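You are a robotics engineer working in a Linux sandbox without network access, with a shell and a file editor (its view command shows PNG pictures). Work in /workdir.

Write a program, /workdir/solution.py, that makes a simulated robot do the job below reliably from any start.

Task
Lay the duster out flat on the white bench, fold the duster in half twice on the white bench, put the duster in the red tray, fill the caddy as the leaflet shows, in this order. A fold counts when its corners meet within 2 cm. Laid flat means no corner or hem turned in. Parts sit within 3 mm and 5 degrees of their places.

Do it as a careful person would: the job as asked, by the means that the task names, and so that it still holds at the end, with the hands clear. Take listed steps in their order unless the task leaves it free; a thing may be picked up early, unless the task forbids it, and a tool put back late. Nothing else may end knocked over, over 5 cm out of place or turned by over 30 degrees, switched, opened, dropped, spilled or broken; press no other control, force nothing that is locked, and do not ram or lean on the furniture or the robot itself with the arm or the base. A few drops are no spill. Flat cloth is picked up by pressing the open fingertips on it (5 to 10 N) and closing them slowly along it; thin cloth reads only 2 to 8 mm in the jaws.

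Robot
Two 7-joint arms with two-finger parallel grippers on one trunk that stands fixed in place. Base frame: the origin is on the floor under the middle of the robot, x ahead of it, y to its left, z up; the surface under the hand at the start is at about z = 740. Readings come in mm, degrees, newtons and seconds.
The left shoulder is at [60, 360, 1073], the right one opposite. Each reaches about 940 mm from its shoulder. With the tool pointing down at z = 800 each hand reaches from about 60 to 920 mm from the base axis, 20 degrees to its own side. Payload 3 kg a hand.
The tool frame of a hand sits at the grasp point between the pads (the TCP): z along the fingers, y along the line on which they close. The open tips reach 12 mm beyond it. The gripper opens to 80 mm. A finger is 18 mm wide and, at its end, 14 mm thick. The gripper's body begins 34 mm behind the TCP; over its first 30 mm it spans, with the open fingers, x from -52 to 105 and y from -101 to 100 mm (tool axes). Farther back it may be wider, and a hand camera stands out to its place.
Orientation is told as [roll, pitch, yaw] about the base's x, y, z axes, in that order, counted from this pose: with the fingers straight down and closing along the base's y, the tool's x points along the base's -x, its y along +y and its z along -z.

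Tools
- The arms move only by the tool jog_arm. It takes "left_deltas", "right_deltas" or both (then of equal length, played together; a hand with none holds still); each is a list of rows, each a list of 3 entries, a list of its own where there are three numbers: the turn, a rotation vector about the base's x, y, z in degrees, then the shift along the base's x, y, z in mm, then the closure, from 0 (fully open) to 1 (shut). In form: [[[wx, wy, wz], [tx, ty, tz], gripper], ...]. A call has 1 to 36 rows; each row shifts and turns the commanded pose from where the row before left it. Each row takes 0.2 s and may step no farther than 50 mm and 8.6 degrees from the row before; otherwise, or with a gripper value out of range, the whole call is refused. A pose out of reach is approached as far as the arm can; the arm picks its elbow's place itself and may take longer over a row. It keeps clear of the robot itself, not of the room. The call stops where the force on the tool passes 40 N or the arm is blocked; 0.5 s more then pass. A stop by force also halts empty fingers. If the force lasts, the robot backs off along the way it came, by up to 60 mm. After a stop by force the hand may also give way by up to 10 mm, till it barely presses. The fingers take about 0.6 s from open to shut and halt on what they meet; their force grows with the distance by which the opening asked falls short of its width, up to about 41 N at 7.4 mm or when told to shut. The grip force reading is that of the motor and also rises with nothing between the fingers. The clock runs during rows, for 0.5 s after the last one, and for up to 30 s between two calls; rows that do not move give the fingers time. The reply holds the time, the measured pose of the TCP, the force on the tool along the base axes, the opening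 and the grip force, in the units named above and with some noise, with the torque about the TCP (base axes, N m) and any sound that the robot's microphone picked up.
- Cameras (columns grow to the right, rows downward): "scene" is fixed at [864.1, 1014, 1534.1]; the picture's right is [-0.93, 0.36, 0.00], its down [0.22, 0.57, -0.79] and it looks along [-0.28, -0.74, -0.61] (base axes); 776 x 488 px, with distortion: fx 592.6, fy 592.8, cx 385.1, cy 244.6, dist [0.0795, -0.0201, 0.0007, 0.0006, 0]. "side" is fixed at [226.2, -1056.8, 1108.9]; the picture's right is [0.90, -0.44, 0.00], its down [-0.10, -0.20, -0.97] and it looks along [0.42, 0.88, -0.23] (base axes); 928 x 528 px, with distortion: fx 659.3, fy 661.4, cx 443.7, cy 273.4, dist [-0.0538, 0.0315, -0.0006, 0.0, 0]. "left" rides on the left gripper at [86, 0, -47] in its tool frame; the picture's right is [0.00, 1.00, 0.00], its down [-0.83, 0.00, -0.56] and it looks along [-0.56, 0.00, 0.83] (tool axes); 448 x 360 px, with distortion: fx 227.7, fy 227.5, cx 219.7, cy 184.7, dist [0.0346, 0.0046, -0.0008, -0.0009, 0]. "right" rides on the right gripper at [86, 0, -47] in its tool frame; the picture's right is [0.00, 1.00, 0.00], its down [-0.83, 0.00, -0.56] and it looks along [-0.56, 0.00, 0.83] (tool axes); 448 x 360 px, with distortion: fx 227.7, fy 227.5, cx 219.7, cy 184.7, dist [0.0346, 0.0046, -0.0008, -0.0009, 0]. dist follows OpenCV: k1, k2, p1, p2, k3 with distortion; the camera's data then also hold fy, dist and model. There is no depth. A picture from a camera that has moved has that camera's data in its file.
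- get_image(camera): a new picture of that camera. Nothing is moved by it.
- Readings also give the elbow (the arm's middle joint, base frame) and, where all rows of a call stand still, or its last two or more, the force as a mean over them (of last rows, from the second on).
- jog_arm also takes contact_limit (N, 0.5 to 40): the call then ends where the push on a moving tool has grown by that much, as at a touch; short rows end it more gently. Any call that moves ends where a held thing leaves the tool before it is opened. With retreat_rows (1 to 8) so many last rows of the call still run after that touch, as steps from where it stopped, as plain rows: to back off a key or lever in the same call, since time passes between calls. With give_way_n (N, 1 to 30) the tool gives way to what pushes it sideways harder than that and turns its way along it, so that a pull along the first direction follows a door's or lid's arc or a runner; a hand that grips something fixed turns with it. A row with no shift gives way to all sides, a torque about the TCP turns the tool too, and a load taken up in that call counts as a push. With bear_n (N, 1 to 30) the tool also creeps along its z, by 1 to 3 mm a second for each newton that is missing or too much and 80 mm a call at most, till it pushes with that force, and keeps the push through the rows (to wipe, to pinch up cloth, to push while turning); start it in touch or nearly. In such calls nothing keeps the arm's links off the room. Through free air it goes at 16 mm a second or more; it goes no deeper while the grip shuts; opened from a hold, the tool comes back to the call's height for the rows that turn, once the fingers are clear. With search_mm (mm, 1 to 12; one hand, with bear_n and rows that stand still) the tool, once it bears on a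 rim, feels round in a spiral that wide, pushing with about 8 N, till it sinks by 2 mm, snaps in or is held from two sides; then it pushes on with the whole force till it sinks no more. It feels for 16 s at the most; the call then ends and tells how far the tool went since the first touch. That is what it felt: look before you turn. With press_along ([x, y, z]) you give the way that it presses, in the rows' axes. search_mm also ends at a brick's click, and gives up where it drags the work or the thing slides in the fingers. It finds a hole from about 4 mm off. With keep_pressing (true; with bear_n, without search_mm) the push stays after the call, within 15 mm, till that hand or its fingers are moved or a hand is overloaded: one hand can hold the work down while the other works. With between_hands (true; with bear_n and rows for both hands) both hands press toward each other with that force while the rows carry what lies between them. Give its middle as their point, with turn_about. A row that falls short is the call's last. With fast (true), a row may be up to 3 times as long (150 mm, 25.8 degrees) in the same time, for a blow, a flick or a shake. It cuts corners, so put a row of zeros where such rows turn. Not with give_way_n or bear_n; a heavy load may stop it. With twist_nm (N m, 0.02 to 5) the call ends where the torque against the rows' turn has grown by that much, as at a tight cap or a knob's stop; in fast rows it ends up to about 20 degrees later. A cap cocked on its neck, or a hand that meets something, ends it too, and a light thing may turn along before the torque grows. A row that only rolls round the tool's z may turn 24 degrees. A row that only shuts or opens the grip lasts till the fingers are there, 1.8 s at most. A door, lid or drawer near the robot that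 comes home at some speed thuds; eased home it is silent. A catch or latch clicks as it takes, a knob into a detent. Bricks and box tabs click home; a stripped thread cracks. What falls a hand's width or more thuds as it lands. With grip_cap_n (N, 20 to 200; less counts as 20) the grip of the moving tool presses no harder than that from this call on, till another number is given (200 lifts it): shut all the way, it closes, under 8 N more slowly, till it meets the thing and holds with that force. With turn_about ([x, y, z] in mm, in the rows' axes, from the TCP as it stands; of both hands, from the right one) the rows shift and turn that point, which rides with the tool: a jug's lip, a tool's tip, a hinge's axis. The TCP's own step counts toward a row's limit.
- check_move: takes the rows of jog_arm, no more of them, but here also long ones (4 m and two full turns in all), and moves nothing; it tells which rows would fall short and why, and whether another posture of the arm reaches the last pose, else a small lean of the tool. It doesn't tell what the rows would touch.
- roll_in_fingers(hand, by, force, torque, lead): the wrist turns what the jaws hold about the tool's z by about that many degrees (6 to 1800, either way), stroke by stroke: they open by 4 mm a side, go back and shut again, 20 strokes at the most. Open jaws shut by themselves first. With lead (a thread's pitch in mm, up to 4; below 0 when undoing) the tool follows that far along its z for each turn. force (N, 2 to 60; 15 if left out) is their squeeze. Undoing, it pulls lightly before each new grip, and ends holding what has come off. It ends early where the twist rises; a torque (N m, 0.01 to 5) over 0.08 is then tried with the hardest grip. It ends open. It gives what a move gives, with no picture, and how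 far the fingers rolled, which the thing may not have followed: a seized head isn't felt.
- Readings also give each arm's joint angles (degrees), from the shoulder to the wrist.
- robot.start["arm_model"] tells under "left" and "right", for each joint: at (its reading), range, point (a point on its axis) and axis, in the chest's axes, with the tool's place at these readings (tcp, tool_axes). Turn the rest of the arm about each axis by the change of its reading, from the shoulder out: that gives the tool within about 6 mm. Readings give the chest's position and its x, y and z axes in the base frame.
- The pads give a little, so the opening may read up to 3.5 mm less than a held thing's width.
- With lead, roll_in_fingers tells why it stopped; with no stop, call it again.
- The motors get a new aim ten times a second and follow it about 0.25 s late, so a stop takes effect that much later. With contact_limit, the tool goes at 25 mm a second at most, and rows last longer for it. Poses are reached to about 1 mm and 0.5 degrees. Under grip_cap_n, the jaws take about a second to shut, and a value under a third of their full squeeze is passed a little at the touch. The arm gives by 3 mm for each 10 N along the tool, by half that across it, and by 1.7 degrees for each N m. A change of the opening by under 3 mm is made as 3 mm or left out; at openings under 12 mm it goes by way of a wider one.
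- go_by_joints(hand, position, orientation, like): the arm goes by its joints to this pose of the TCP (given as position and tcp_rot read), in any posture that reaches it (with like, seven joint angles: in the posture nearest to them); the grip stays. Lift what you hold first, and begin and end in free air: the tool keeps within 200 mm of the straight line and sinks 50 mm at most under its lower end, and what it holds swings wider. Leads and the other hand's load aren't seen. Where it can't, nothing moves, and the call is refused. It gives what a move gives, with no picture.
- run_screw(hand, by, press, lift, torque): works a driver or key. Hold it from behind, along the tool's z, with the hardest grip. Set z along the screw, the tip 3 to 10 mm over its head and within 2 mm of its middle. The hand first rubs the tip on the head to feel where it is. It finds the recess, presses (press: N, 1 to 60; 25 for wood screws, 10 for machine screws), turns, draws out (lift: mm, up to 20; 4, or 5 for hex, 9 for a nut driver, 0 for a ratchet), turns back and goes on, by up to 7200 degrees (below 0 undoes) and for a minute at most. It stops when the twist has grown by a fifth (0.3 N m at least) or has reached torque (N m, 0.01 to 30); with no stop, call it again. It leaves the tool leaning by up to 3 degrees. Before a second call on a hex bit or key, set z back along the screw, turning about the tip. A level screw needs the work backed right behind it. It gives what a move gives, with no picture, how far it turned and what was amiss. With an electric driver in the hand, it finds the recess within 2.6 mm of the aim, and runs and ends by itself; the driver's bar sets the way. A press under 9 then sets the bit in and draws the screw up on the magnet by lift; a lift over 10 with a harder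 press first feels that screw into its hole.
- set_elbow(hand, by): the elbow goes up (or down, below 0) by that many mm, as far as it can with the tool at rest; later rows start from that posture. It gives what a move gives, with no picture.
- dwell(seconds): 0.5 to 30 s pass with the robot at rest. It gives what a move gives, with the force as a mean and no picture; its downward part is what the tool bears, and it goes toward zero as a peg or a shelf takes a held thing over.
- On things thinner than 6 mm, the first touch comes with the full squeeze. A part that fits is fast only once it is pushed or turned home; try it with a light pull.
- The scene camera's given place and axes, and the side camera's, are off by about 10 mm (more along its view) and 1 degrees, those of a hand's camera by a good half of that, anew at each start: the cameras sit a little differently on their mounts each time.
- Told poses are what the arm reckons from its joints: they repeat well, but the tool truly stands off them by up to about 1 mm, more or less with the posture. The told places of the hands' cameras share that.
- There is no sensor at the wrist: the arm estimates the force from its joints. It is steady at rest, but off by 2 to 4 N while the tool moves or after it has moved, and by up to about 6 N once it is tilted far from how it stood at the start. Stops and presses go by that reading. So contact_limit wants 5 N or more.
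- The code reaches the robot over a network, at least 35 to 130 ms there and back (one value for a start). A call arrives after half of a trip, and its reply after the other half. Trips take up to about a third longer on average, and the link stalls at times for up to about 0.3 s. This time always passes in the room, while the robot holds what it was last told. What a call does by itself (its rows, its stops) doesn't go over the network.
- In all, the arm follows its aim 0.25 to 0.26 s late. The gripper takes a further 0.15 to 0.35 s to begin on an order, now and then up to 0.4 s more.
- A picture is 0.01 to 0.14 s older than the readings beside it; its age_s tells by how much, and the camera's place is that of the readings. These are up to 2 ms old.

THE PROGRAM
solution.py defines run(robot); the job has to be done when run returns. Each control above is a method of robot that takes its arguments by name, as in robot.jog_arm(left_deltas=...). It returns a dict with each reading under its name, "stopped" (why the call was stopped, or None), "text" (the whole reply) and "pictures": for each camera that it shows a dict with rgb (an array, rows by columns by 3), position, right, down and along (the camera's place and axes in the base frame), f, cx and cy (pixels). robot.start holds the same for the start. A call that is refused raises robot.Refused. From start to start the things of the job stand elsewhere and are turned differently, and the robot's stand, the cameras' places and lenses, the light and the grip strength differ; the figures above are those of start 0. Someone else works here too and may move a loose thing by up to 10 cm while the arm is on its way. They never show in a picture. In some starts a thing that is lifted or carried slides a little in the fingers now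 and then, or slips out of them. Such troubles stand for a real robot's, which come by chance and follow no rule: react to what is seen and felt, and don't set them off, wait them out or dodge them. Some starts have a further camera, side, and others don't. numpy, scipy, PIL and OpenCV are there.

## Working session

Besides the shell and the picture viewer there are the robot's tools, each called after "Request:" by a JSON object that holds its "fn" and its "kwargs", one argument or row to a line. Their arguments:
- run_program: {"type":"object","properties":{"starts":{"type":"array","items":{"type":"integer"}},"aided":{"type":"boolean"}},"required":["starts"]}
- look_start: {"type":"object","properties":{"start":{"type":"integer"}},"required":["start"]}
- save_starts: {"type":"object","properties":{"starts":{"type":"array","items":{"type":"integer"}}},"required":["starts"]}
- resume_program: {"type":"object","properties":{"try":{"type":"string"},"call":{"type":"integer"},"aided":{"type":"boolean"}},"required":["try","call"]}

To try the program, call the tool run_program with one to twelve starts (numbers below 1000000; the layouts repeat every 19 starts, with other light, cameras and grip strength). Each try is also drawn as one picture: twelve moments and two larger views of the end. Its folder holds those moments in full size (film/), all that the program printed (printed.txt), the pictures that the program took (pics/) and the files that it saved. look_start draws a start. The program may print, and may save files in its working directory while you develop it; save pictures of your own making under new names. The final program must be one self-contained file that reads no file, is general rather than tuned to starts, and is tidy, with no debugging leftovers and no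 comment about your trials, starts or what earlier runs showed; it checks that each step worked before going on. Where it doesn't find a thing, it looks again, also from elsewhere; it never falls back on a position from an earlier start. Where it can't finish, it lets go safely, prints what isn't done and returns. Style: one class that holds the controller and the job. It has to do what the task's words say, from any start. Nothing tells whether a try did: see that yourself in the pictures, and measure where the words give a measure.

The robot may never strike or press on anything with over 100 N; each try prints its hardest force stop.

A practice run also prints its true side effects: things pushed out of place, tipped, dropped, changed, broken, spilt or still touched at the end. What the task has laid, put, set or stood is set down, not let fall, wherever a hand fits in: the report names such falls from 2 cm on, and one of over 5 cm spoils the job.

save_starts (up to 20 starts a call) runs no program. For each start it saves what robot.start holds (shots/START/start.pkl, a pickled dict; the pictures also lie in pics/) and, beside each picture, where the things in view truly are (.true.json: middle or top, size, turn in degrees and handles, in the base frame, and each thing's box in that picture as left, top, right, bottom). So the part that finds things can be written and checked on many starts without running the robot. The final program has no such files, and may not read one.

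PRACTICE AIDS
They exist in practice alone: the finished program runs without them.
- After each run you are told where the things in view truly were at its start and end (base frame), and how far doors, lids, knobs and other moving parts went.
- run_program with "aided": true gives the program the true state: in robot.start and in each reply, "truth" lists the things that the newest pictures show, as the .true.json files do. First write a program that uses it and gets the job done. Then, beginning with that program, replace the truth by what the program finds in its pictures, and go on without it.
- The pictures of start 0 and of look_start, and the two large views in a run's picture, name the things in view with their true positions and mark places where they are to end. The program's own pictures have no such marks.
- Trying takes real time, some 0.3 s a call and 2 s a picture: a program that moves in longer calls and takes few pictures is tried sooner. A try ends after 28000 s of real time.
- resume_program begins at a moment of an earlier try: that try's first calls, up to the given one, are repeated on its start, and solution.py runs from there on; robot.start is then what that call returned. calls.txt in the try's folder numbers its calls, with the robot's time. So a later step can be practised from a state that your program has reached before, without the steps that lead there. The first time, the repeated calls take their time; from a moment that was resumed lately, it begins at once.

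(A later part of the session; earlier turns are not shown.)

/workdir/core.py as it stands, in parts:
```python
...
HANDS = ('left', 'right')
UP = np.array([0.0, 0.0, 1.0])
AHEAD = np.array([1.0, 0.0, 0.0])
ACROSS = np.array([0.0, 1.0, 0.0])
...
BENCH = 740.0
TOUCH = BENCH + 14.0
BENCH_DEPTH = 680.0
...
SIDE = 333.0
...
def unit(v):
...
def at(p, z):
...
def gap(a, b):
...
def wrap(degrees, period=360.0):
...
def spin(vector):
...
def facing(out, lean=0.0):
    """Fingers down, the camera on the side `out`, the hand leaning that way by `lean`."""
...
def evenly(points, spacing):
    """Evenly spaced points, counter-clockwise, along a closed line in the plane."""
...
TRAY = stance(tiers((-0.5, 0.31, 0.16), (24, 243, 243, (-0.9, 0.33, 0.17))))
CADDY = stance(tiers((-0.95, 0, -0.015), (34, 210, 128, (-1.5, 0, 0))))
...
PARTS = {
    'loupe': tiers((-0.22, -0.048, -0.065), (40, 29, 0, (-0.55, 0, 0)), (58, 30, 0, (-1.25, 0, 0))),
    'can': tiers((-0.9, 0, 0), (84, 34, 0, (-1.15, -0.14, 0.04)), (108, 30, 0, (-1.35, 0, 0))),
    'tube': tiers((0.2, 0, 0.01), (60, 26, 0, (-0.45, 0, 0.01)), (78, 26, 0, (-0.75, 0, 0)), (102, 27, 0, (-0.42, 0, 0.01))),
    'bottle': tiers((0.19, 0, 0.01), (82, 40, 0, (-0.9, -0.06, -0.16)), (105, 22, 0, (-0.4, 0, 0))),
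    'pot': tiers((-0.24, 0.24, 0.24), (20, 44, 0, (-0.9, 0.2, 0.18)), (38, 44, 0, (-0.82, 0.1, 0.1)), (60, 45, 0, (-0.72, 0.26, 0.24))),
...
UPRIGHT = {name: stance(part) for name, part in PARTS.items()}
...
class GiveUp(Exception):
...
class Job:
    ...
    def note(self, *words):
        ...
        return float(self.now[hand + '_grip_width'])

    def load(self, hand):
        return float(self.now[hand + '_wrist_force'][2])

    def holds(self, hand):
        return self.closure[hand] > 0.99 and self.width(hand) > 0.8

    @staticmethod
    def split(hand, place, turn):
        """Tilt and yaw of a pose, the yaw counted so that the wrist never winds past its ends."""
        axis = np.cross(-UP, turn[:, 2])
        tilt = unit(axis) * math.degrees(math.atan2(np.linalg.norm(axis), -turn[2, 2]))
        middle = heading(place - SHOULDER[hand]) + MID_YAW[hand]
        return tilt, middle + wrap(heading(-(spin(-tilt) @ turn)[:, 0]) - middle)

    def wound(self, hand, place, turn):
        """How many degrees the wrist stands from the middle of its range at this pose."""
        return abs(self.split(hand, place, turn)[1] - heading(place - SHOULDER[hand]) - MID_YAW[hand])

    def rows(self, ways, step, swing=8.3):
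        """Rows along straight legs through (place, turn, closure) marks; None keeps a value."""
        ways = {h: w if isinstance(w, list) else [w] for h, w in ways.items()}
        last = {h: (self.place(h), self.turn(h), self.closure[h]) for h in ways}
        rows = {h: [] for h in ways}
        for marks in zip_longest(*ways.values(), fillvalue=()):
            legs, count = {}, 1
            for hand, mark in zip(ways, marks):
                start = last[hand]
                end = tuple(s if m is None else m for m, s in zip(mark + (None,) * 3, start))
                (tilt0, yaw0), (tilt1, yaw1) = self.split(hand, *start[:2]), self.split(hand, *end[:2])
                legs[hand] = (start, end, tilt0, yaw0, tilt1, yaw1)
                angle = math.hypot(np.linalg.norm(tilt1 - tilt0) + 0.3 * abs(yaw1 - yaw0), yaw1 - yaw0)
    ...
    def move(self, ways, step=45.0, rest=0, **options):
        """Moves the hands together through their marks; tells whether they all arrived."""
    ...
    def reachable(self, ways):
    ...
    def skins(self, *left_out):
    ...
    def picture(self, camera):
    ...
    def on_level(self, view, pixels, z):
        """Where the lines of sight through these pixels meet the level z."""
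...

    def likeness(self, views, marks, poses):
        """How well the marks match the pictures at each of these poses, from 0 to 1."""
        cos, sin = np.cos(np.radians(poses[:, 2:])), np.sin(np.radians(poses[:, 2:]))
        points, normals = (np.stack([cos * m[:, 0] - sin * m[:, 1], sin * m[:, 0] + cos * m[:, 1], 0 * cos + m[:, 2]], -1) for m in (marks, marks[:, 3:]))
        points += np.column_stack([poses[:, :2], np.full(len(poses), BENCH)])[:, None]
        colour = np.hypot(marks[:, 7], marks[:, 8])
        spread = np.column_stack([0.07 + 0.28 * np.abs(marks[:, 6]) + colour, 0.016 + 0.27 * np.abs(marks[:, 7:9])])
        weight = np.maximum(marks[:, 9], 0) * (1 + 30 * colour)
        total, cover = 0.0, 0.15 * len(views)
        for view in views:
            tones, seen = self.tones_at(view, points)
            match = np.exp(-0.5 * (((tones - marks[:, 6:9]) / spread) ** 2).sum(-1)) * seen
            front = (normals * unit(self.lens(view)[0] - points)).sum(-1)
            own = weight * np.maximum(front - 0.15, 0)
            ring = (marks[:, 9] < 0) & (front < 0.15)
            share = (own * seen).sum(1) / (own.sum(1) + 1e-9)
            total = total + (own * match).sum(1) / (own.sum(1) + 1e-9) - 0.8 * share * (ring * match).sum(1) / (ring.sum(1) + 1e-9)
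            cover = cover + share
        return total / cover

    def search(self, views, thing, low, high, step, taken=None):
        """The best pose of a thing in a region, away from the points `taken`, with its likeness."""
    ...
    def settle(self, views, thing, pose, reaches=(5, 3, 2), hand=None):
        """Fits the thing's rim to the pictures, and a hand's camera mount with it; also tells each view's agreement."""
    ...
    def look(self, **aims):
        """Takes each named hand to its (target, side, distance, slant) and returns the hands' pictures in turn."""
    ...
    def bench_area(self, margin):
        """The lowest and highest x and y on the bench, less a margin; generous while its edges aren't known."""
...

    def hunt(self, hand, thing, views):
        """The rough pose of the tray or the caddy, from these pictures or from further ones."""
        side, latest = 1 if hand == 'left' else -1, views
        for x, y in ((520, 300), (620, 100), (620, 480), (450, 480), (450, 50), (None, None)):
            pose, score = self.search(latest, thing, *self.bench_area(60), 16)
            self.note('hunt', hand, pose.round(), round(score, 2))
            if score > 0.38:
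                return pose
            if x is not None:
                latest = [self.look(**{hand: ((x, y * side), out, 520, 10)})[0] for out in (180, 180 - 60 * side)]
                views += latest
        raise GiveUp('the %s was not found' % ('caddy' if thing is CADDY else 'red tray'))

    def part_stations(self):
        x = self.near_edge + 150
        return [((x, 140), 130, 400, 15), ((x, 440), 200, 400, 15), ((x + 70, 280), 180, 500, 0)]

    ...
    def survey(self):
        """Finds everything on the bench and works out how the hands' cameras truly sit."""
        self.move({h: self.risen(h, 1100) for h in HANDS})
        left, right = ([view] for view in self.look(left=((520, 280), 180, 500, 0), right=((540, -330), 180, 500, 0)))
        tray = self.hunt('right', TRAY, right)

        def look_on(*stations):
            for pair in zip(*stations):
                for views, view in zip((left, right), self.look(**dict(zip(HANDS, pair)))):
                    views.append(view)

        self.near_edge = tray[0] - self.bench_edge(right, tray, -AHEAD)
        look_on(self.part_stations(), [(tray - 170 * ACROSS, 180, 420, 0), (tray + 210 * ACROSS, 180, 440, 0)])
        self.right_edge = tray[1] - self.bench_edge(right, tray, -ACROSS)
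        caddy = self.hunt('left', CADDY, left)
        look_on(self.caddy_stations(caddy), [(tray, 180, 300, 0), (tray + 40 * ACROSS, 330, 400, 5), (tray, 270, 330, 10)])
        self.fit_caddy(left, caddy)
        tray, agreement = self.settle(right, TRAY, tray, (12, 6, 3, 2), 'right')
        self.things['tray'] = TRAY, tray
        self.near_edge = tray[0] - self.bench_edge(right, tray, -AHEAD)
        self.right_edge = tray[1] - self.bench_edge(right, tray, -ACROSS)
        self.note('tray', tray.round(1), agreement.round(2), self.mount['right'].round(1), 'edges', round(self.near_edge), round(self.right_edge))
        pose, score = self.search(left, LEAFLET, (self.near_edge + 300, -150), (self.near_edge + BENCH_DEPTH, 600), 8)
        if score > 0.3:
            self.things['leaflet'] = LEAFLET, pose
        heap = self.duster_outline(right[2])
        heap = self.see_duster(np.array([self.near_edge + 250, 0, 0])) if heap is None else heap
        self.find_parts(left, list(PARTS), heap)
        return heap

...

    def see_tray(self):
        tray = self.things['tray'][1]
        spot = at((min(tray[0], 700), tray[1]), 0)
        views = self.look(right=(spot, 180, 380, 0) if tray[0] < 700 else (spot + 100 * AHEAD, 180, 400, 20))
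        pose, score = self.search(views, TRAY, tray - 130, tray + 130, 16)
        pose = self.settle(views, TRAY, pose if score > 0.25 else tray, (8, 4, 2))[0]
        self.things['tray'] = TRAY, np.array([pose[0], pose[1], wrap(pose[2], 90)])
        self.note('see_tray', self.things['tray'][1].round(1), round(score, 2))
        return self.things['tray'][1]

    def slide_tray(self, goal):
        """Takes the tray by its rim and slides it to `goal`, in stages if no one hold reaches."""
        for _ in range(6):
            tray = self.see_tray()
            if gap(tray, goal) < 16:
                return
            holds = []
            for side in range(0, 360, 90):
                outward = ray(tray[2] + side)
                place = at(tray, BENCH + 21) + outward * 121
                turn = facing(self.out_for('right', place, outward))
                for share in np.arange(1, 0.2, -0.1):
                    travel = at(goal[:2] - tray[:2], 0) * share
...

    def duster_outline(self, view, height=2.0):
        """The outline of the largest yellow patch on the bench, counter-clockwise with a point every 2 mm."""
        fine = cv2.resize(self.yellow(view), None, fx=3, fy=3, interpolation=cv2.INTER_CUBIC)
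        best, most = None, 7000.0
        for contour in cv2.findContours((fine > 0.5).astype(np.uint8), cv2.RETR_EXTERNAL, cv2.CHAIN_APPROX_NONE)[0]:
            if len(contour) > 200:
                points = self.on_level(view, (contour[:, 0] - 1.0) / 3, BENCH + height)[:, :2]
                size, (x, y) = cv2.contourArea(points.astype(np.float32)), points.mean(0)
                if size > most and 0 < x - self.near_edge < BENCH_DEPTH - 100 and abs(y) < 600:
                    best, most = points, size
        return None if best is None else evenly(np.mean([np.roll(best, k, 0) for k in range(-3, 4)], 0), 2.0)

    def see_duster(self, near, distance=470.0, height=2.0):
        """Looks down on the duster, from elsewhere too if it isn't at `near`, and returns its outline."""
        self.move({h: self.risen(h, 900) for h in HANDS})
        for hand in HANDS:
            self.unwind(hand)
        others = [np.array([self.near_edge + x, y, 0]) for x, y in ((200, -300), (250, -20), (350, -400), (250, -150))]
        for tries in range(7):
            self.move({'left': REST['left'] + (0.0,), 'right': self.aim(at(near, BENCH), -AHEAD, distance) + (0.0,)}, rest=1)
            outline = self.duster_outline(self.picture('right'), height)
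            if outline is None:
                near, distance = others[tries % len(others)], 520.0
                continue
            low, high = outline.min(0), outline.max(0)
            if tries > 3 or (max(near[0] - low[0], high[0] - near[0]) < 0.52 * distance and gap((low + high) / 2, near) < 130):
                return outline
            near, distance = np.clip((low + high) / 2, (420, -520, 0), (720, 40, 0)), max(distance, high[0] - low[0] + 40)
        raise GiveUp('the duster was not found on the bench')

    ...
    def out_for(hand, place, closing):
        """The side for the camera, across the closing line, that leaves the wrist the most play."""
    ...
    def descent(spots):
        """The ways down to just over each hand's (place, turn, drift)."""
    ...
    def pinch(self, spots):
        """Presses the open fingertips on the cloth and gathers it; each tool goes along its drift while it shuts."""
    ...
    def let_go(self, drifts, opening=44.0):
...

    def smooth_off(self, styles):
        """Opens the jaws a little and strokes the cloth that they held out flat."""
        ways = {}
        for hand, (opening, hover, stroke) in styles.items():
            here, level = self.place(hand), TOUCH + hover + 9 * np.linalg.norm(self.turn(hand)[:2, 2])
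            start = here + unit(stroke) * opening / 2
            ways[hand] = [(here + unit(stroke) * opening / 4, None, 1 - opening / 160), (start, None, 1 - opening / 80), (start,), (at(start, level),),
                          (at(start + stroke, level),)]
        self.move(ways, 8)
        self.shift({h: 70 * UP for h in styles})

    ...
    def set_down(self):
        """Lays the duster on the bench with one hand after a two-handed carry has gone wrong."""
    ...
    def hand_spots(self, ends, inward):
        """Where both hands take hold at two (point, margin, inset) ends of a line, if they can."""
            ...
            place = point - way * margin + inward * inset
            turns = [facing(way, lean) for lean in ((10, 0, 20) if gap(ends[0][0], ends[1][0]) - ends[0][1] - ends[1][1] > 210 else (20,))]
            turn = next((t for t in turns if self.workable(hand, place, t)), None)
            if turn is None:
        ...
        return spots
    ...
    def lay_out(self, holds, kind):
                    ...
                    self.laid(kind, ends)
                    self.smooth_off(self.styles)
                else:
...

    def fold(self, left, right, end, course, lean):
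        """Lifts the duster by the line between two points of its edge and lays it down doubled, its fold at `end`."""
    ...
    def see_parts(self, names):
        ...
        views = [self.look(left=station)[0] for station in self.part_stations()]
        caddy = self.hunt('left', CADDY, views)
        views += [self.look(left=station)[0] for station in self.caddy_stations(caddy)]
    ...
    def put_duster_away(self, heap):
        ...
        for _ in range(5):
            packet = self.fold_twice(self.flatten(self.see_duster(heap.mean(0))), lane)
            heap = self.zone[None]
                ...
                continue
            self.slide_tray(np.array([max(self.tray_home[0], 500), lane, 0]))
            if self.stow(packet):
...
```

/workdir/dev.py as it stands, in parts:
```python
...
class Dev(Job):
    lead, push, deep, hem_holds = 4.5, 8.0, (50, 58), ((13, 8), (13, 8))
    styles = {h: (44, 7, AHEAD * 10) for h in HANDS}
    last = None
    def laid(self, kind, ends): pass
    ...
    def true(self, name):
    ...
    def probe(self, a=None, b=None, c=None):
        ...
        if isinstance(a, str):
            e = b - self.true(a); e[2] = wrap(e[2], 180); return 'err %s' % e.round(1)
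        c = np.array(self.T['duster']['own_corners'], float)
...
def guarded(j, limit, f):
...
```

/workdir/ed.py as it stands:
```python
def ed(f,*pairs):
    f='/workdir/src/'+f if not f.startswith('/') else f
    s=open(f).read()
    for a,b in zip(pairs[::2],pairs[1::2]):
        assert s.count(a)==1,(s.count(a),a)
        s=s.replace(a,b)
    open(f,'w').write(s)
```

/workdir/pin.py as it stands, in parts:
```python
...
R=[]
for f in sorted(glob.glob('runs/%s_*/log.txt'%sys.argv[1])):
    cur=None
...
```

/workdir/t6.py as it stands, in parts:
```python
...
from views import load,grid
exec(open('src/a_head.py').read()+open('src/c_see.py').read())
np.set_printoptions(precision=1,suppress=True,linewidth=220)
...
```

View /workdir/v/a.png

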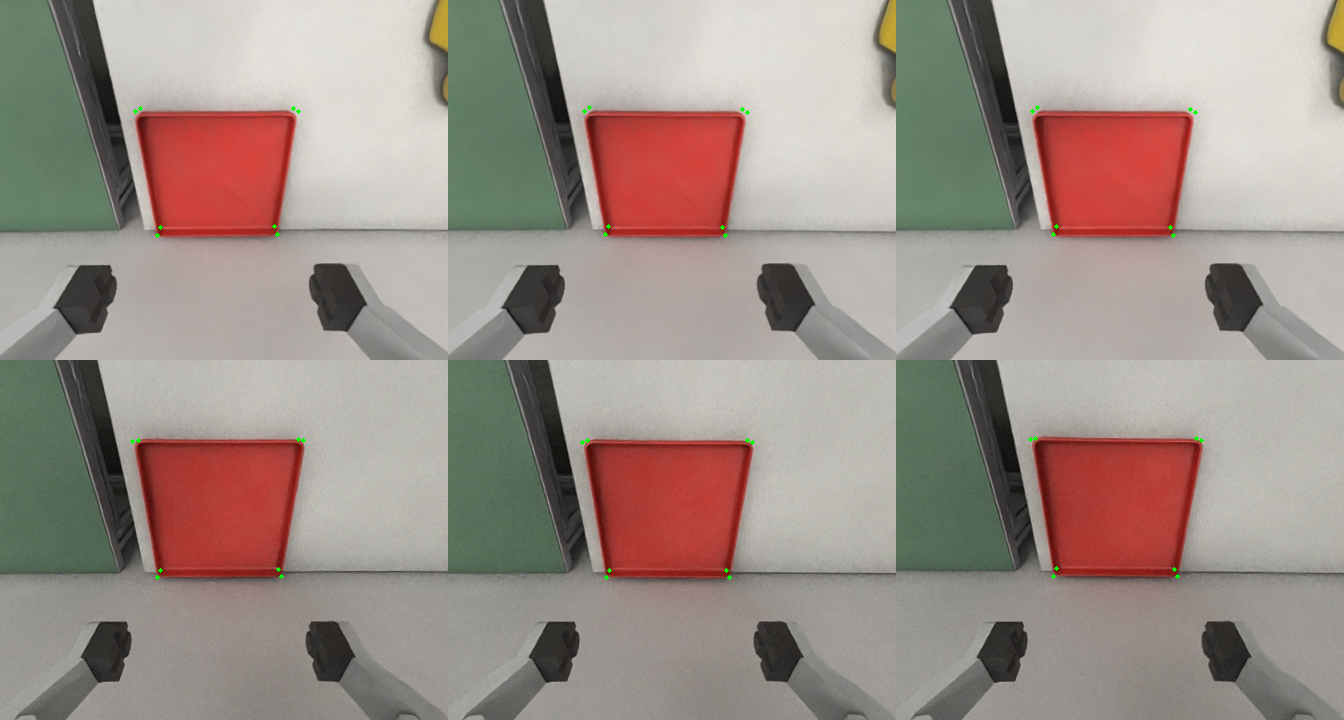

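```bash
cd /workdir
cp -r src src_ctx5 && python3 - <<'E'
from ed import ed
import re
ed('e_shape.py', '''    def duster_outline(self, view, height=2.0):
        """The outline of the largest yellow patch on the bench, counter-clockwise with a point every 2 mm."""
        fine = cv2.resize(self.yellow(view), None, fx=3, fy=3, interpolation=cv2.INTER_CUBIC)
        best, most = None, 7000.0
        for contour in cv2.findContours((fine > 0.5).astype(np.uint8), cv2.RETR_EXTERNAL, cv2.CHAIN_APPROX_NONE)[0]:
            if len(contour) > 200:
                points = self.on_level(view, (contour[:, 0] - 1.0) / 3, BENCH + height)[:, :2]
                size, (x, y) = cv2.contourArea(points.astype(np.float32)), points.mean(0)
                if size > most and 0 < x - self.near_edge < BENCH_DEPTH - 100 and abs(y) < 600:
                    best, most = points, size
        return None if best is None else evenly(np.mean([np.roll(best, k, 0) for k in range(-3, 4)], 0), 2.0)

''', '', '''self.duster_outline(self.picture('right'), height)''', '''self.patch(self.picture('right'), self.yellow, height)''')
s=open('src/e_shape.py').read()
a=s.index('    @staticmethod\n    def yellow'); b=s.index('    def see_duster')
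yellow=s[a:b]; open('src/e_shape.py','w').write(s[:a]+s[b:])
ed('c_see.py', '''    def likeness(self''', yellow+'''    @staticmethod
    def red(view):
        return view['tones'][..., 1] * 2.5

    def patch(self, view, colour, height):
        """The outline of the largest patch of a colour on the bench, counter-clockwise with a point every 2 mm."""
        fine = cv2.resize(colour(view), None, fx=3, fy=3, interpolation=cv2.INTER_CUBIC)
        best, most, (low, high) = None, 7000.0, self.bench_area(0)
        for contour in cv2.findContours((fine > 0.5).astype(np.uint8), cv2.RETR_EXTERNAL, cv2.CHAIN_APPROX_NONE)[0]:
            if len(contour) > 200:
                points = self.on_level(view, (contour[:, 0] - 1.0) / 3, BENCH + height)[:, :2]
                size = cv2.contourArea(points.astype(np.float32))
                if size > most and np.all((low < points.mean(0)) & (points.mean(0) < high)):
                    best, most = points, size
        return None if best is None else evenly(np.mean([np.roll(best, k, 0) for k in range(-3, 4)], 0), 2.0)

    def likeness(self''')
s=open('src/d_survey.py').read()
a=s.index('    def hunt'); b=s.index('    def part_stations')
s=s[:a]+'''    def hunt_caddy(self, views):
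        """The caddy's rough pose, from these pictures or from further ones."""
        latest = views
        for spot in ((520, 300), (620, 100), (620, 480), (450, 480), (450, 50), None):
            pose, score = self.search(latest, CADDY, *self.bench_area(60), 16)
            self.note('hunt', pose.round(), round(score, 2))
            if score > 0.38:
                return pose
            if spot is not None:
                latest = [self.look(left=(spot, out, 520, 10))[0] for out in (180, 120)]
                views += latest
        raise GiveUp('the caddy was not found')

'''+s[b:]
a=s.index('    def see_tray'); b=s.index('    def slide_tray')
s=s[:a]+'''    def see_tray(self, near=None, distance=400.0):
        """Looks down on the tray, from elsewhere too if it isn't at `near`; returns its pose and the picture."""
        near = self.things['tray'][1] if near is None else near
        others = [(560, -330), (820, -450), (560, -50), (450, -480)]
        for tries in range(8):
            view = self.look(right=(near, 180, distance, np.clip((near[0] - 620) / 9, 0, 36)))[0]
            outline = self.patch(view, self.red, TRAY['height'])
            if outline is None:
                near, distance = others[tries % len(others)], 500.0
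                continue
            near, sides, yaw = cv2.minAreaRect(outline[:, :2].astype(np.float32))
            self.note('see_tray', np.round(near), np.round(sides), round(yaw))
            if np.abs(np.subtract(sides, TRAY['girth'])).max() < 28:
                pose = self.settle([view], TRAY, np.r_[near, wrap(yaw, 90)], (8, 4, 2))[0]
                self.things['tray'] = TRAY, pose
                self.note('tray', pose.round(1), self.probe('tray', pose))
                return pose, view
            distance = 500.0
        raise GiveUp('the red tray was not found')

'''+s[b:]
open('src/d_survey.py','w').write(s)
ed('d_survey.py', '''        left, right = ([view] for view in self.look(left=((520, 280), 180, 500, 0), right=((540, -330), 180, 500, 0)))
        tray = self.hunt('right', TRAY, right)
''', '''        left, _ = self.look(left=((520, 280), 180, 500, 0), right=((540, -330), 180, 500, 0))
        tray, right = self.see_tray((540, -330), 500.0)
        left, right = [left], [right]
''', "self.hunt('left', CADDY, left)", "self.hunt_caddy(left)", "self.duster_outline(right[2])", "self.patch(right[2], self.yellow, 2.0)",
"            tray = self.see_tray()\n", "            tray = self.see_tray()[0]\n")
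ed('g_caddy.py', "self.hunt('left', CADDY, views)", "self.hunt_caddy(views)")
s=open('src/f_cloth.py').read()
a=s.index('    def smooth_off'); b=s.index('    @staticmethod\n    def line')
s=s[:a]+s[b:]
a=s.index('    def fold(self')
s=s[:a]+'''    def fold(self, spots, goals):
        """Takes hold of an edge and carries each hand in an arc to its goal; tells whether the edge was laid there."""
        def arc(hand, start):
            way = goals[hand] - at(start, 0)
            return [(at(start + way * share, TOUCH + rise), spin(np.cross(UP, unit(way)) * self.tilt * max(0.0, 2 * share - 1)) @ spots[hand][1])
                    for share, rise in self.arc]

        if not self.reachable({h: down + arc(h, spots[h][0]) for h, down in self.descent(spots).items()}) or not self.pinch(spots):
            return False
        if not (self.move({h: arc(h, self.place(h)) for h in spots}, 22) and all(self.holds(h) for h in spots)):
            self.set_down()
            return False
        self.let_go({h: unit(drift) * self.sweep for h, (_, _, drift) in spots.items()}, self.gape)
        return True

    @staticmethod
    def side_first(box, way):
        """The box's corners, counter-clockwise, beginning with the side that faces `way`."""
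        return np.roll(box, -np.argmax((box + np.roll(box, -1, 0)) @ way), 0)

    def first_fold(self, square):
        """Lays the far hem on the near one with both hands."""
        far_right, far_left, near_left, near_right = self.side_first(square, AHEAD)
        inward = unit(near_left + near_right - far_left - far_right)
        spots = self.hand_spots([(far_left,) + self.fold_hold, (far_right,) + self.fold_hold], inward)
        if spots is None:
            return False
        along = unit(near_left - near_right) * self.fold_hold[0]
        short = inward * (self.fold_hold[1] + self.short[0])
        return self.fold(spots, {'left': near_left - along - short, 'right': near_right + along - short})

    def second_fold(self, half):
        """Lays the right end on the left one with the right hand."""
        near_right, far_right, far_left, near_left = self.side_first(half, -ACROSS)
        start, end = near_right + (far_right - near_right) * self.share, near_left + (far_left - near_left) * self.share
        inward = unit(end - start)
        place = start + inward * self.fold_hold[1]
        return self.fold({'right': (place, facing(self.out_for('right', place, inward)), inward * 25)},
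                         {'right': end - inward * (self.fold_hold[1] + self.short[1])})

    def fold_twice(self, square):
        """Folds the flat duster twice, looking after each fold; returns the packet's corners, or None."""
        if not self.first_fold(square):
            return None
        half = self.sheet(self.see_duster(square.mean(0) - AHEAD * SIDE / 4, 400, 5), SIDE, 171, 10, 13)
        self.note('FOLD1', self.probe(ACROSS))
        if half is None or not self.second_fold(half):
            return None
        packet = self.sheet(self.see_duster(half.mean(0) + ACROSS * SIDE / 4, 330, 8), 172, 171, 10, 15)
        self.note('FOLD2', self.probe())
        return packet

    def stow(self, packet):
        """Draws the packet by its last fold over the tray's rim and into it; tells whether it lies there folded."""
        tray = at(self.things['tray'][1], 0)
        spine = self.side_first(packet, -ACROSS)[:2].mean(0)
        inward = unit(packet.mean(0) - spine)
        place = spine + inward * 6
        if not self.pinch({'right': (place, facing(self.out_for('right', place, inward)), inward * 25)}):
            return False
        end, turn = tray - ACROSS * 56, facing(self.out_for('right', place, ACROSS))
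        route = [(at(end + back * ACROSS, z), turn) for back, z in self.stow_route]
        self.move({'right': [(at(self.place('right') - 20 * ACROSS, route[0][0][2]),)] + route}, 18)
        self.let_go({'right': -ACROSS * 4}, 32)
        outline = self.see_duster(tray, 330, 12)
        self.note('STOWED', self.probe(), (outline.min(0) - tray).round(), (outline.max(0) - tray).round())
        return np.abs(outline - tray).max() < 114 and self.sheet(outline, 172, 171, 12, 17) is not None
'''
open('src/f_cloth.py','w').write(s)
ed('f_cloth.py', "self.smooth_off(self.styles)", "self.let_go({h: 10 * AHEAD for h in HANDS})",
"for lean in ((10, 0, 20) if", "for lean in ((10, 0, 20, 26) if")
ed('h_main.py', "self.see_duster(heap.mean(0))), lane)", "self.see_duster(heap.mean(0))))", "max(self.tray_home[0], 500), lane", "packet.mean(0)[0], lane")
ed('/workdir/dev.py', '''    lead, push, deep, hem_holds = 4.5, 8.0, (50, 58), ((13, 8), (13, 8))
    styles = {h: (44, 7, AHEAD * 10) for h in HANDS}
''', '''    push, deep, hem_holds = 8.0, (50, 58), ((13, 10), (13, 10))
    fold_hold, short, share, tilt, sweep, gape = (13, 10), (27, 27), 0.5, 0.0, 8.0, 36.0
    arc = ((0.12, 55), (0.32, 102), (0.5, 116), (0.68, 102), (0.86, 56), (0.97, 22), (1, 9))
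    stow_route = ((190, 820), (90, 815), (20, 795), (0, 774))
    def adopt(j):
        j.robot.get_image(camera='scene'); T = j.T
        B = T['white bench_top']['top']; j.near_edge, j.right_edge = B[0] - 340, B[1] - 590
        j.things['tray'] = TRAY, j.true('tray') * [1, 1, 0]; j.things['caddy'] = CADDY, j.true('caddy')
        j.tray_home = np.array([B[0] - 150, B[1] - 325, 0])
        for k in PARTS:
            if j.true(k) is not None: j.things[k] = UPRIGHT[k], j.true(k)
        key = min(MOUNTS, key=lambda m: gap(m[0], j.true('caddy')))
        j.mount = {h: np.array(m) for h, m in zip(HANDS, key[1:])}
        j.zone = np.array([min(max(j.near_edge + 185, 520), min(j.near_edge + 560, 955) - 318), np.clip(j.skins('tray')[:, 1].min() - 285, j.right_edge + 330, -220), 0])
''', "e = b - self.true(a); e[2] = wrap(e[2], 180)", "e = b - self.true(a); e[2] = wrap(e[2], 90 if a == 'tray' else 180)")
E
cat > mounts.py <<'E'
import glob,sys
from views import load
out=[]
for d in sorted(glob.glob('runs/%s_*'%sys.argv[1])):
    V=load(d); m={v['camera']:v['mount'].round(2).tolist() for v in V if 1}
    c=[t for k,t in V[-1]['truth'].items() if 'caddy' in k][0]['centre'][:2]
    L=[v for v in V if v['camera']=='left'][-1]['mount']
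    import re
    s=[l for l in open(d+'/log.txt') if '] caddy' in l][0]; L=[float(x) for x in s[s.rindex('[')+1:s.rindex(']')].split()]
    out.append((c,L,m['right']))
open('mounts_dev.py','w').write('MOUNTS = %r\n'%out)
E
python3 mounts.py 016; cat > mk.sh <<'E'
#!/bin/sh
cat src/[a-h]_*.py > core.py; cat core.py mounts_dev.py dev.py "$1" > solution.py; python3 -m py_compile solution.py
E
cat > e14.py <<'E'

class Exp(Dev):
    def sheet(j, outline, length, breadth, slack, blunt):
        box = super().sheet(outline, length, breadth, slack, blunt)
        j.note('sheet ok' if box is not None else 'sheet REJECTED')
        return super().sheet(outline, length, breadth, 90, 90) if box is None else box
def go(j):
    j.adopt()
    packet = j.fold_twice(j.sheet(j.see_duster(j.zone), SIDE, SIDE, 9, 8))
    if packet is None: return
    j.slide_tray(np.array([packet.mean(0)[0], j.right_edge + 147, 0]))
    j.note('stow', j.stow(packet))
    j.slide_tray(j.tray_home)
    j.see_duster(j.tray_home, 330, 12); j.note('FINAL', j.probe())
def run(robot):
    j = Exp(robot)
    guarded(j, 900, lambda: go(j))
E
./mk.sh e14.py; for s in 0 5 1 12; do grep -n -E "TRUE|sheet" runs/016_start$s/log.txt | awk -F'[][]' '{print $0}' | sed -n '1,40p' | grep -E "^\S*\[ ?(126|110|135|159) " ; done; head -c 600 runs/016_start0/calls.txt; sed -n '124,128p' runs/016_start0/calls.txt | cut -c1-200
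```

```text
83:[126 231.5| 745] TRUE [[693, -386, 752], [669, -66, 750], [348, -62, 743], [363, -398, 741]] top 752.0 open 0.99
84:[126 231.5| 745] sheet [[345, -60], [362, -395], [693, -383], [677, -54]] [335. 330. 329. 332.] stray 6.0 cut 8.7
107:[159 289.4| 884] TRUE [[378, -415, 741], [353, -83, 741], [685, -49, 741], [708, -382, 754]] top 754.0 open 1.0
108:[159 289.4| 884] sheet [[349, -79], [378, -414], [711, -381], [681, -49]] [336. 335. 333. 333.] stray 3.9 cut 5.6
66:[110 202.7| 579] TRUE [[771, -390, 746], [735, -88, 761], [420, -78, 743], [447, -413, 741]] top 761.0 open 0.98
67:[110 202.7| 579] sheet [[420, -79], [445, -412], [775, -390], [751, -66]] [334. 331. 325. 332.] stray 12.2 cut 16.9
91:[135 242.4| 708] TRUE [[365, -66, 743], [390, -396, 751], [714, -379, 752], [697, -64, 746]] top 757.0 open 0.98
92:[135 242.4| 708] sheet [[366, -67], [391, -398], [720, -379], [694, -55]] [332. 329. 325. 328.] stray 4.7 cut 6.2
104:[159 305.9| 936] TRUE [[720, -373, 741], [390, -392, 741], [376, -63, 749], [701, -59, 748]] top 754.0 open 0.98
105:[159 305.9| 936] sheet [[375, -61], [392, -395], [724, -376], [705, -49]] [334. 332. 328. 330.] stray 6.8 cut 10.1
1 1.2 s jog_arm
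2 3.6 s jog_arm
3 3.6 s get_image
4 3.7 s get_image
5 6.5 s jog_arm
6 6.5 s get_image
7 6.6 s get_image
8 9.7 s jog_arm
9 9.8 s get_image
10 9.8 s get_image
11 12.9 s jog_arm
12 13.0 s get_image
13 13.1 s get_image
14 18.6 s jog_arm
15 18.7 s get_image
16 18.8 s get_image
17 22.1 s jog_arm
18 22.2 s get_image
19 22.3 s get_image
20 27.8 s jog_arm
21 31.4 s jog_arm
22 31.4 s get_image
23 31.5 s check_move
24 35.3 s jog_arm
25 36.9 s jog_arm
26 38.0 s jog_arm
27 41.2 s jog_arm
28 42.4 s jog_arm
29 43.3 s jog_arm
30 47.3 s jog_arm
31 47.3 s get_image
32 48.2 s jog_arm
33 51.0 s jo124 228.2 s jog_arm
125 231.5 s jog_arm
126 231.6 s get_image
127 231.7 s check_move
128 234.6 s jog_arm
```

Request:
{"fn": "resume_program", "kwargs": {
  "try": "016_start0",
  "call": 159,
  "aided": true
}}

```text
start 0: the program ran to its end; ended at 290 s after 1 calls; force stops 2, the hardest at 40 N; side effects: kit tray was pushed out of place; picture: runs/017_start0/film.png
truly, at the start (base frame, mm): duster middle [550.0, -4.0, 762.0], its own corners [[452.0, 65.0, 750.0], [511.0, -35.0, 742.0], [512.0, -84.0, 755.0], [622.0, 50.0, 741.0]], 28% lying open; white bench top [648.0, 50.0, 740.0], turned -90.0 degrees; red tray top [498.0, -275.0, 744.0], turned -90.0 degrees; cleaning caddy middle [621.0, 270.0, 757.0], turned -176.0 degrees; alcohol bottle middle [447.0, 396.0, 792.0], turned -6.0 degrees; swab tube middle [419.0, 326.0, 791.0], turned 10.0 degrees; contact cleaner can middle [482.0, 592.0, 794.0], turned -78.0 degrees; inspection loupe middle [414.0, 464.0, 769.0], turned 41.0 degrees; abrasive block middle [525.0, 416.0, 772.0], turned -118.0 degrees; grease pot middle [448.0, 218.0, 770.0], turned 63.0 degrees; terminal brush middle [355.0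, 509.0, 781.0], turned -93.0 degrees; red tray middle [498.0, -275.0, 752.0], turned -90.0 degrees; leaflet middle [854.0, 342.0, 873.0], turned -87.0 degrees
truly, at the end (base frame, mm): duster middle [531.0, -231.0, 741.0], its own corners [[378.0, -415.0, 741.0], [353.0, -83.0, 741.0], [685.0, -49.0, 741.0], [708.0, -382.0, 754.0]], 100% lying open; white bench top [648.0, 50.0, 740.0], turned -90.0 degrees; red tray top [867.0, -394.0, 744.0], turned -90.0 degrees; cleaning caddy middle [621.0, 270.0, 757.0], turned -176.0 degrees; alcohol bottle middle [447.0, 396.0, 792.0], turned -6.0 degrees; swab tube middle [419.0, 326.0, 791.0], turned 10.0 degrees; contact cleaner can middle [482.0, 592.0, 794.0], turned -78.0 degrees; inspection loupe middle [414.0, 464.0, 769.0], turned 41.0 degrees; abrasive block middle [525.0, 416.0, 772.0], turned -118.0 degrees; grease pot middle [448.0, 218.0, 770.0], turned 63.0 degrees; terminal brush middle [355.0, 509.0, 781.0], turned -93.0 degrees
```

Request:
{"fn": "resume_program", "kwargs": {
  "try": "016_start1",
  "call": 135,
  "aided": true
}}

```text
start 1: the program ran to its end; ended at 243 s after 1 calls; force stops 1, the hardest at 40 N; side effects: kit tray was pushed out of place; picture: runs/018_start1/film.png
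truly, at the start (base frame, mm): duster middle [618.0, -84.0, 762.0], its own corners [[515.0, -71.0, 747.0], [587.0, -127.0, 741.0], [587.0, -180.0, 749.0], [633.0, 16.0, 741.0]], 21% lying open; white bench top [698.0, -50.0, 740.0], turned -90.0 degrees; red tray top [548.0, -375.0, 744.0], turned -90.0 degrees; cleaning caddy middle [615.0, 269.0, 757.0], turned 142.0 degrees; alcohol bottle middle [440.0, 329.0, 792.0], turned 83.0 degrees; swab tube middle [372.0, 362.0, 791.0], turned -125.0 degrees; contact cleaner can middle [422.0, 74.0, 794.0], turned 111.0 degrees; inspection loupe middle [432.0, 415.0, 769.0], turned 81.0 degrees; abrasive block middle [587.0, 87.0, 772.0], turned -123.0 degrees; grease pot middle [399.0, 484.0, 770.0], turned 10.0 degrees; terminal brush middle [522.0, 475.0, 781.0], turned 139.0 degrees; leaflet middle [860.0, 168.0, 873.0], turned -90.0 degrees; red tray middle [548.0, -375.0, 752.0], turned -90.0 degrees
truly, at the end (base frame, mm): duster middle [543.0, -226.0, 742.0], its own corners [[365.0, -66.0, 743.0], [390.0, -396.0, 751.0], [714.0, -379.0, 752.0], [697.0, -64.0, 746.0]], 98% lying open; white bench top [698.0, -50.0, 740.0], turned -90.0 degrees; red tray top [919.0, -494.0, 744.0], turned -90.0 degrees; cleaning caddy middle [615.0, 269.0, 757.0], turned 142.0 degrees; alcohol bottle middle [440.0, 329.0, 792.0], turned 83.0 degrees; swab tube middle [372.0, 362.0, 791.0], turned -125.0 degrees; contact cleaner can middle [422.0, 74.0, 794.0], turned 111.0 degrees; inspection loupe middle [432.0, 415.0, 769.0], turned 81.0 degrees; abrasive block middle [587.0, 87.0, 772.0], turned -123.0 degrees; grease pot middle [399.0, 484.0, 770.0], turned 10.0 degrees; terminal brush middle [522.0, 475.0, 781.0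], turned 139.0 degrees
```

```bash
cd /workdir; ls -lt --time-style=full-iso runs | head -5; for d in $(ls -t runs | head -2); do echo $d; cat runs/$d/log.txt | cut -c1-220; done
```

```text
total 360
drwxr-xr-x 4 agent agent 4096 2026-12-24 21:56:55.239668720 +0000 018_start1
drwxr-xr-x 4 agent agent 4096 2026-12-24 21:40:40.899622140 +0000 017_start0
drwxr-xr-x 4 agent agent 4096 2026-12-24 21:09:00.563531292 +0000 016_start1
drwxr-xr-x 4 agent agent 4096 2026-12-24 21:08:38.679530246 +0000 016_start5
018_start1
[  1 242.4|   5] CRASH Traceback (most recent call last):
  File "solution.py", line 1296, in guarded
    try: f()
         ~^^
  File "solution.py", line 1316, in <lambda>
    guarded(j, 900, lambda: go(j))
                            ~~^^^
  File "solution.py", line 1307, in go
    j.adopt()
    ~~~~~~~^^
  File "solution.py", line 1248, in adopt
    j.things['tray'] = TRAY, j.true('tray') * [1, 1, 0]; j.things['caddy'] = CADDY, j.true('caddy')
                             ~~~~~~~~~~~~~~~^~~~~~~~~~~
TypeError: can't multiply sequence by non-int of type 'NoneType'

017_start0
[  1 289.5|   6] CRASH Traceback (most recent call last):
  File "solution.py", line 1296, in guarded
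    try: f()
         ~^^
  File "solution.py", line 1316, in <lambda>
    guarded(j, 900, lambda: go(j))
                            ~~^^^
  File "solution.py", line 1307, in go
    j.adopt()
    ~~~~~~~^^
  File "solution.py", line 1248, in adopt
    j.things['tray'] = TRAY, j.true('tray') * [1, 1, 0]; j.things['caddy'] = CADDY, j.true('caddy')
                             ~~~~~~~~~~~~~~~^~~~~~~~~~~
TypeError: can't multiply sequence by non-int of type 'NoneType'
```

```bash
cd /workdir && python3 - <<'E'
from ed import ed
ed('/workdir/dev.py', "j.things['tray'] = TRAY, j.true('tray') * [1, 1, 0]; j.things", "j.things['tray'] = TRAY, np.array([min(j.near_edge + 560, 955), j.right_edge + 147, 0]); j.things",
"            e = b - self.true(a)", "            if self.true(a) is None: return ''\n            e = b - self.true(a)")
E
./mk.sh e14.py; python3 - <<'E'
import pickle
for s in (0,1):
    S=pickle.load(open('/workdir/shots/%d/start.pkl'%s,'rb'))
import json
for s in (0,1): print([t['name'] for t in json.load(open('/workdir/shots/%d/pics/000_scene.true.json'%s))] if 1 else '')
E
```

```text
Traceback (most recent call last):
  File "<stdin>", line 5, in <module>
TypeError: string indices must be integers, not 'str'
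```

Request:
{"fn": "resume_program", "kwargs": {
  "try": "016_start1",
  "call": 135,
  "aided": true
}}

```text
start 1: the program ran to its end; ended at 369 s after 79 calls; force stops 2, the hardest at 40 N; side effects: none; picture: runs/019_start1/film.png
truly, at the start (base frame, mm): duster middle [618.0, -84.0, 762.0], its own corners [[515.0, -71.0, 747.0], [587.0, -127.0, 741.0], [587.0, -180.0, 749.0], [633.0, 16.0, 741.0]], 21% lying open; white bench top [698.0, -50.0, 740.0], turned -90.0 degrees; red tray top [548.0, -375.0, 744.0], turned -90.0 degrees; cleaning caddy middle [615.0, 269.0, 757.0], turned 142.0 degrees; alcohol bottle middle [440.0, 329.0, 792.0], turned 83.0 degrees; swab tube middle [372.0, 362.0, 791.0], turned -125.0 degrees; contact cleaner can middle [422.0, 74.0, 794.0], turned 111.0 degrees; inspection loupe middle [432.0, 415.0, 769.0], turned 81.0 degrees; abrasive block middle [587.0, 87.0, 772.0], turned -123.0 degrees; grease pot middle [399.0, 484.0, 770.0], turned 10.0 degrees; terminal brush middle [522.0, 475.0, 781.0], turned 139.0 degrees; leaflet middle [860.0, 168.0, 873.0], turned -90.0 degrees; red tray middle [548.0, -375.0, 752.0], turned -90.0 degrees
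truly, at the end (base frame, mm): duster middle [538.0, -369.0, 749.0], its own corners [[453.0, -293.0, 745.0], [455.0, -308.0, 757.0], [454.0, -293.0, 752.0], [455.0, -303.0, 747.0]], 26% lying open; white bench top [698.0, -50.0, 740.0], turned -90.0 degrees; red tray top [545.0, -374.0, 744.0], turned -90.0 degrees; cleaning caddy middle [615.0, 269.0, 757.0], turned 142.0 degrees; alcohol bottle middle [440.0, 329.0, 792.0], turned 83.0 degrees; swab tube middle [372.0, 362.0, 791.0], turned -125.0 degrees; contact cleaner can middle [422.0, 74.0, 794.0], turned 111.0 degrees; inspection loupe middle [432.0, 415.0, 769.0], turned 81.0 degrees; abrasive block middle [587.0, 87.0, 772.0], turned -123.0 degrees; grease pot middle [399.0, 484.0, 770.0], turned 10.0 degrees; terminal brush middle [522.0, 475.0, 781.0], turned 139.0 degrees; red tray middle [545.0, -374.0, 752.0], turned -90.0 degrees
```

```bash
cd /workdir; for d in $(ls -t runs | head -1); do echo $d; cat runs/$d/log.txt | grep -v -E "\] (press|closed|left joints|right joints)" | cut -c1-220; done
```

```text
019_start1
[  4 244.3|  14] TRUE [[365, -66, 743], [390, -396, 751], [714, -379, 752], [697, -64, 746]] top 757.0 open 0.98
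[  4 244.3|  14] sheet [[366, -67], [390, -398], [719, -379], [694, -55]] [332. 329. 325. 328.] stray 4.6 cut 6.4
[  4 244.3|  14] sheet ok
[ 14 259.9|  54] pinched {'left': 2.7, 'right': 2.1}
[ 20 273.6| 106] right unwound [-7.0, -30.0, -6.0, 147.0, -4.0, 63.0, -101.0]
[ 22 277.0| 113] TRUE [[368, -64, 744], [399, -397, 749], [398, -397, 751], [373, -80, 749]] top 757.0 open 0.5
[ 22 277.0| 113] sheet [[370, -68], [397, -395], [557, -387], [533, -56]] [328. 160. 332. 164.] stray 3.4 cut 2.8
[ 22 277.0| 113] sheet REJECTED
[ 22 277.0| 113] sheet [[370, -68], [397, -395], [557, -387], [533, -56]] [328. 160. 332. 164.] stray 3.4 cut 2.8
[ 22 277.0| 113] FOLD1 [[-1.0, 0.0, 2.0], [5.0, -16.0, 5.0]]
[ 29 285.8| 138] STOP stopped in row 2 (right hand): the force on the tool passed its limit at 40 N (the reading [ 477. -381.  755.] [-0.4, 1.5, -0.3]
[ 30 287.3| 144] STOP stopped in row 3 (right hand): the force on the tool passed its limit at 40 N (the reading [ 477. -381.  754.] [-0.7, 1.0, 1.5]
[ 32 290.9| 160] pinched {'right': 5.4}
[ 38 301.7| 205] TRUE [[368, -67, 741], [372, -75, 754], [368, -66, 751], [370, -78, 743]] top 766.0 open 0.26
[ 38 301.7| 205] sheet [[368, -64], [383, -230], [546, -217], [531, -50]] [167. 164. 168. 163.] stray 4.4 cut 4.4
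[ 38 301.7| 205] sheet ok
[ 38 301.7| 205] FOLD2 spread 16 [[-2, 4, -6], [2, -4, 7], [-2, 6, 4], [0, -6, -4]]
[ 40 304.9| 213] see_tray [ 918. -493.] [249. 243.] 0
[ 40 304.9| 213] tray [ 9.198e+02 -4.929e+02  2.000e-01] err [0.8 1.1 0.2]
[ 49 321.9| 253] see_tray [ 457. -493.] [244. 244.] 0
[ 49 321.9| 253] tray [ 4.593e+02 -4.934e+02  2.000e-01] err [2.3 0.6 0.2]
[ 57 335.9| 331] pinched {'right': 8.4}
[ 63 350.4| 399] right unwound [-7.0, -30.0, -6.0, 147.0, -4.0, 63.0, -101.0]
[ 65 353.8| 409] TRUE [[365, -413, 745], [367, -429, 757], [366, -413, 752], [367, -423, 747]] top 772.0 open 0.26
[ 65 353.8| 409] STOWED spread 20 [[-1, 6, -5], [1, -10, 7], [0, 6, 2], [1, -4, -3]] [-92. -87.   0.] [81. 91.  0.]
[ 65 353.8| 409] sheet [[365, -409], [379, -578], [540, -564], [529, -401]] [169. 161. 163. 164.] stray 3.8 cut 5.0
[ 65 353.8| 409] sheet ok
[ 65 353.8| 409] stow True
[ 67 355.3| 414] see_tray [ 457. -492.] [244. 244.] 0
[ 67 355.3| 414] tray [ 4.594e+02 -4.932e+02  2.000e-01] err [2.4 0.8 0.2]
[ 76 366.7| 450] see_tray [ 545. -373.] [243. 242.] 0
[ 76 366.7| 450] tray [ 5.456e+02 -3.735e+02  1.000e-01] err [0.6 0.5 0.1]
[ 79 368.7| 457] TRUE [[453, -293, 745], [455, -308, 757], [454, -293, 752], [455, -303, 747]] top 771.0 open 0.26
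[ 79 368.7| 457] FINAL spread 19 [[-1, 6, -5], [1, -9, 7], [0, 6, 2], [1, -4, -3]]
[ 79 368.7| 457] END ok
```

```bash
cd /workdir && python3 views.py 4 1.0 019_start1; ls runs/019_start1/film
```

```text
00_242s.png
01_242s.png
02_255s.png
03_255s.png
04_269s.png
05_284s.png
06_299s.png
07_315s.png
08_334s.png
09_334s.png
10_354s.png
11_369s.png
```

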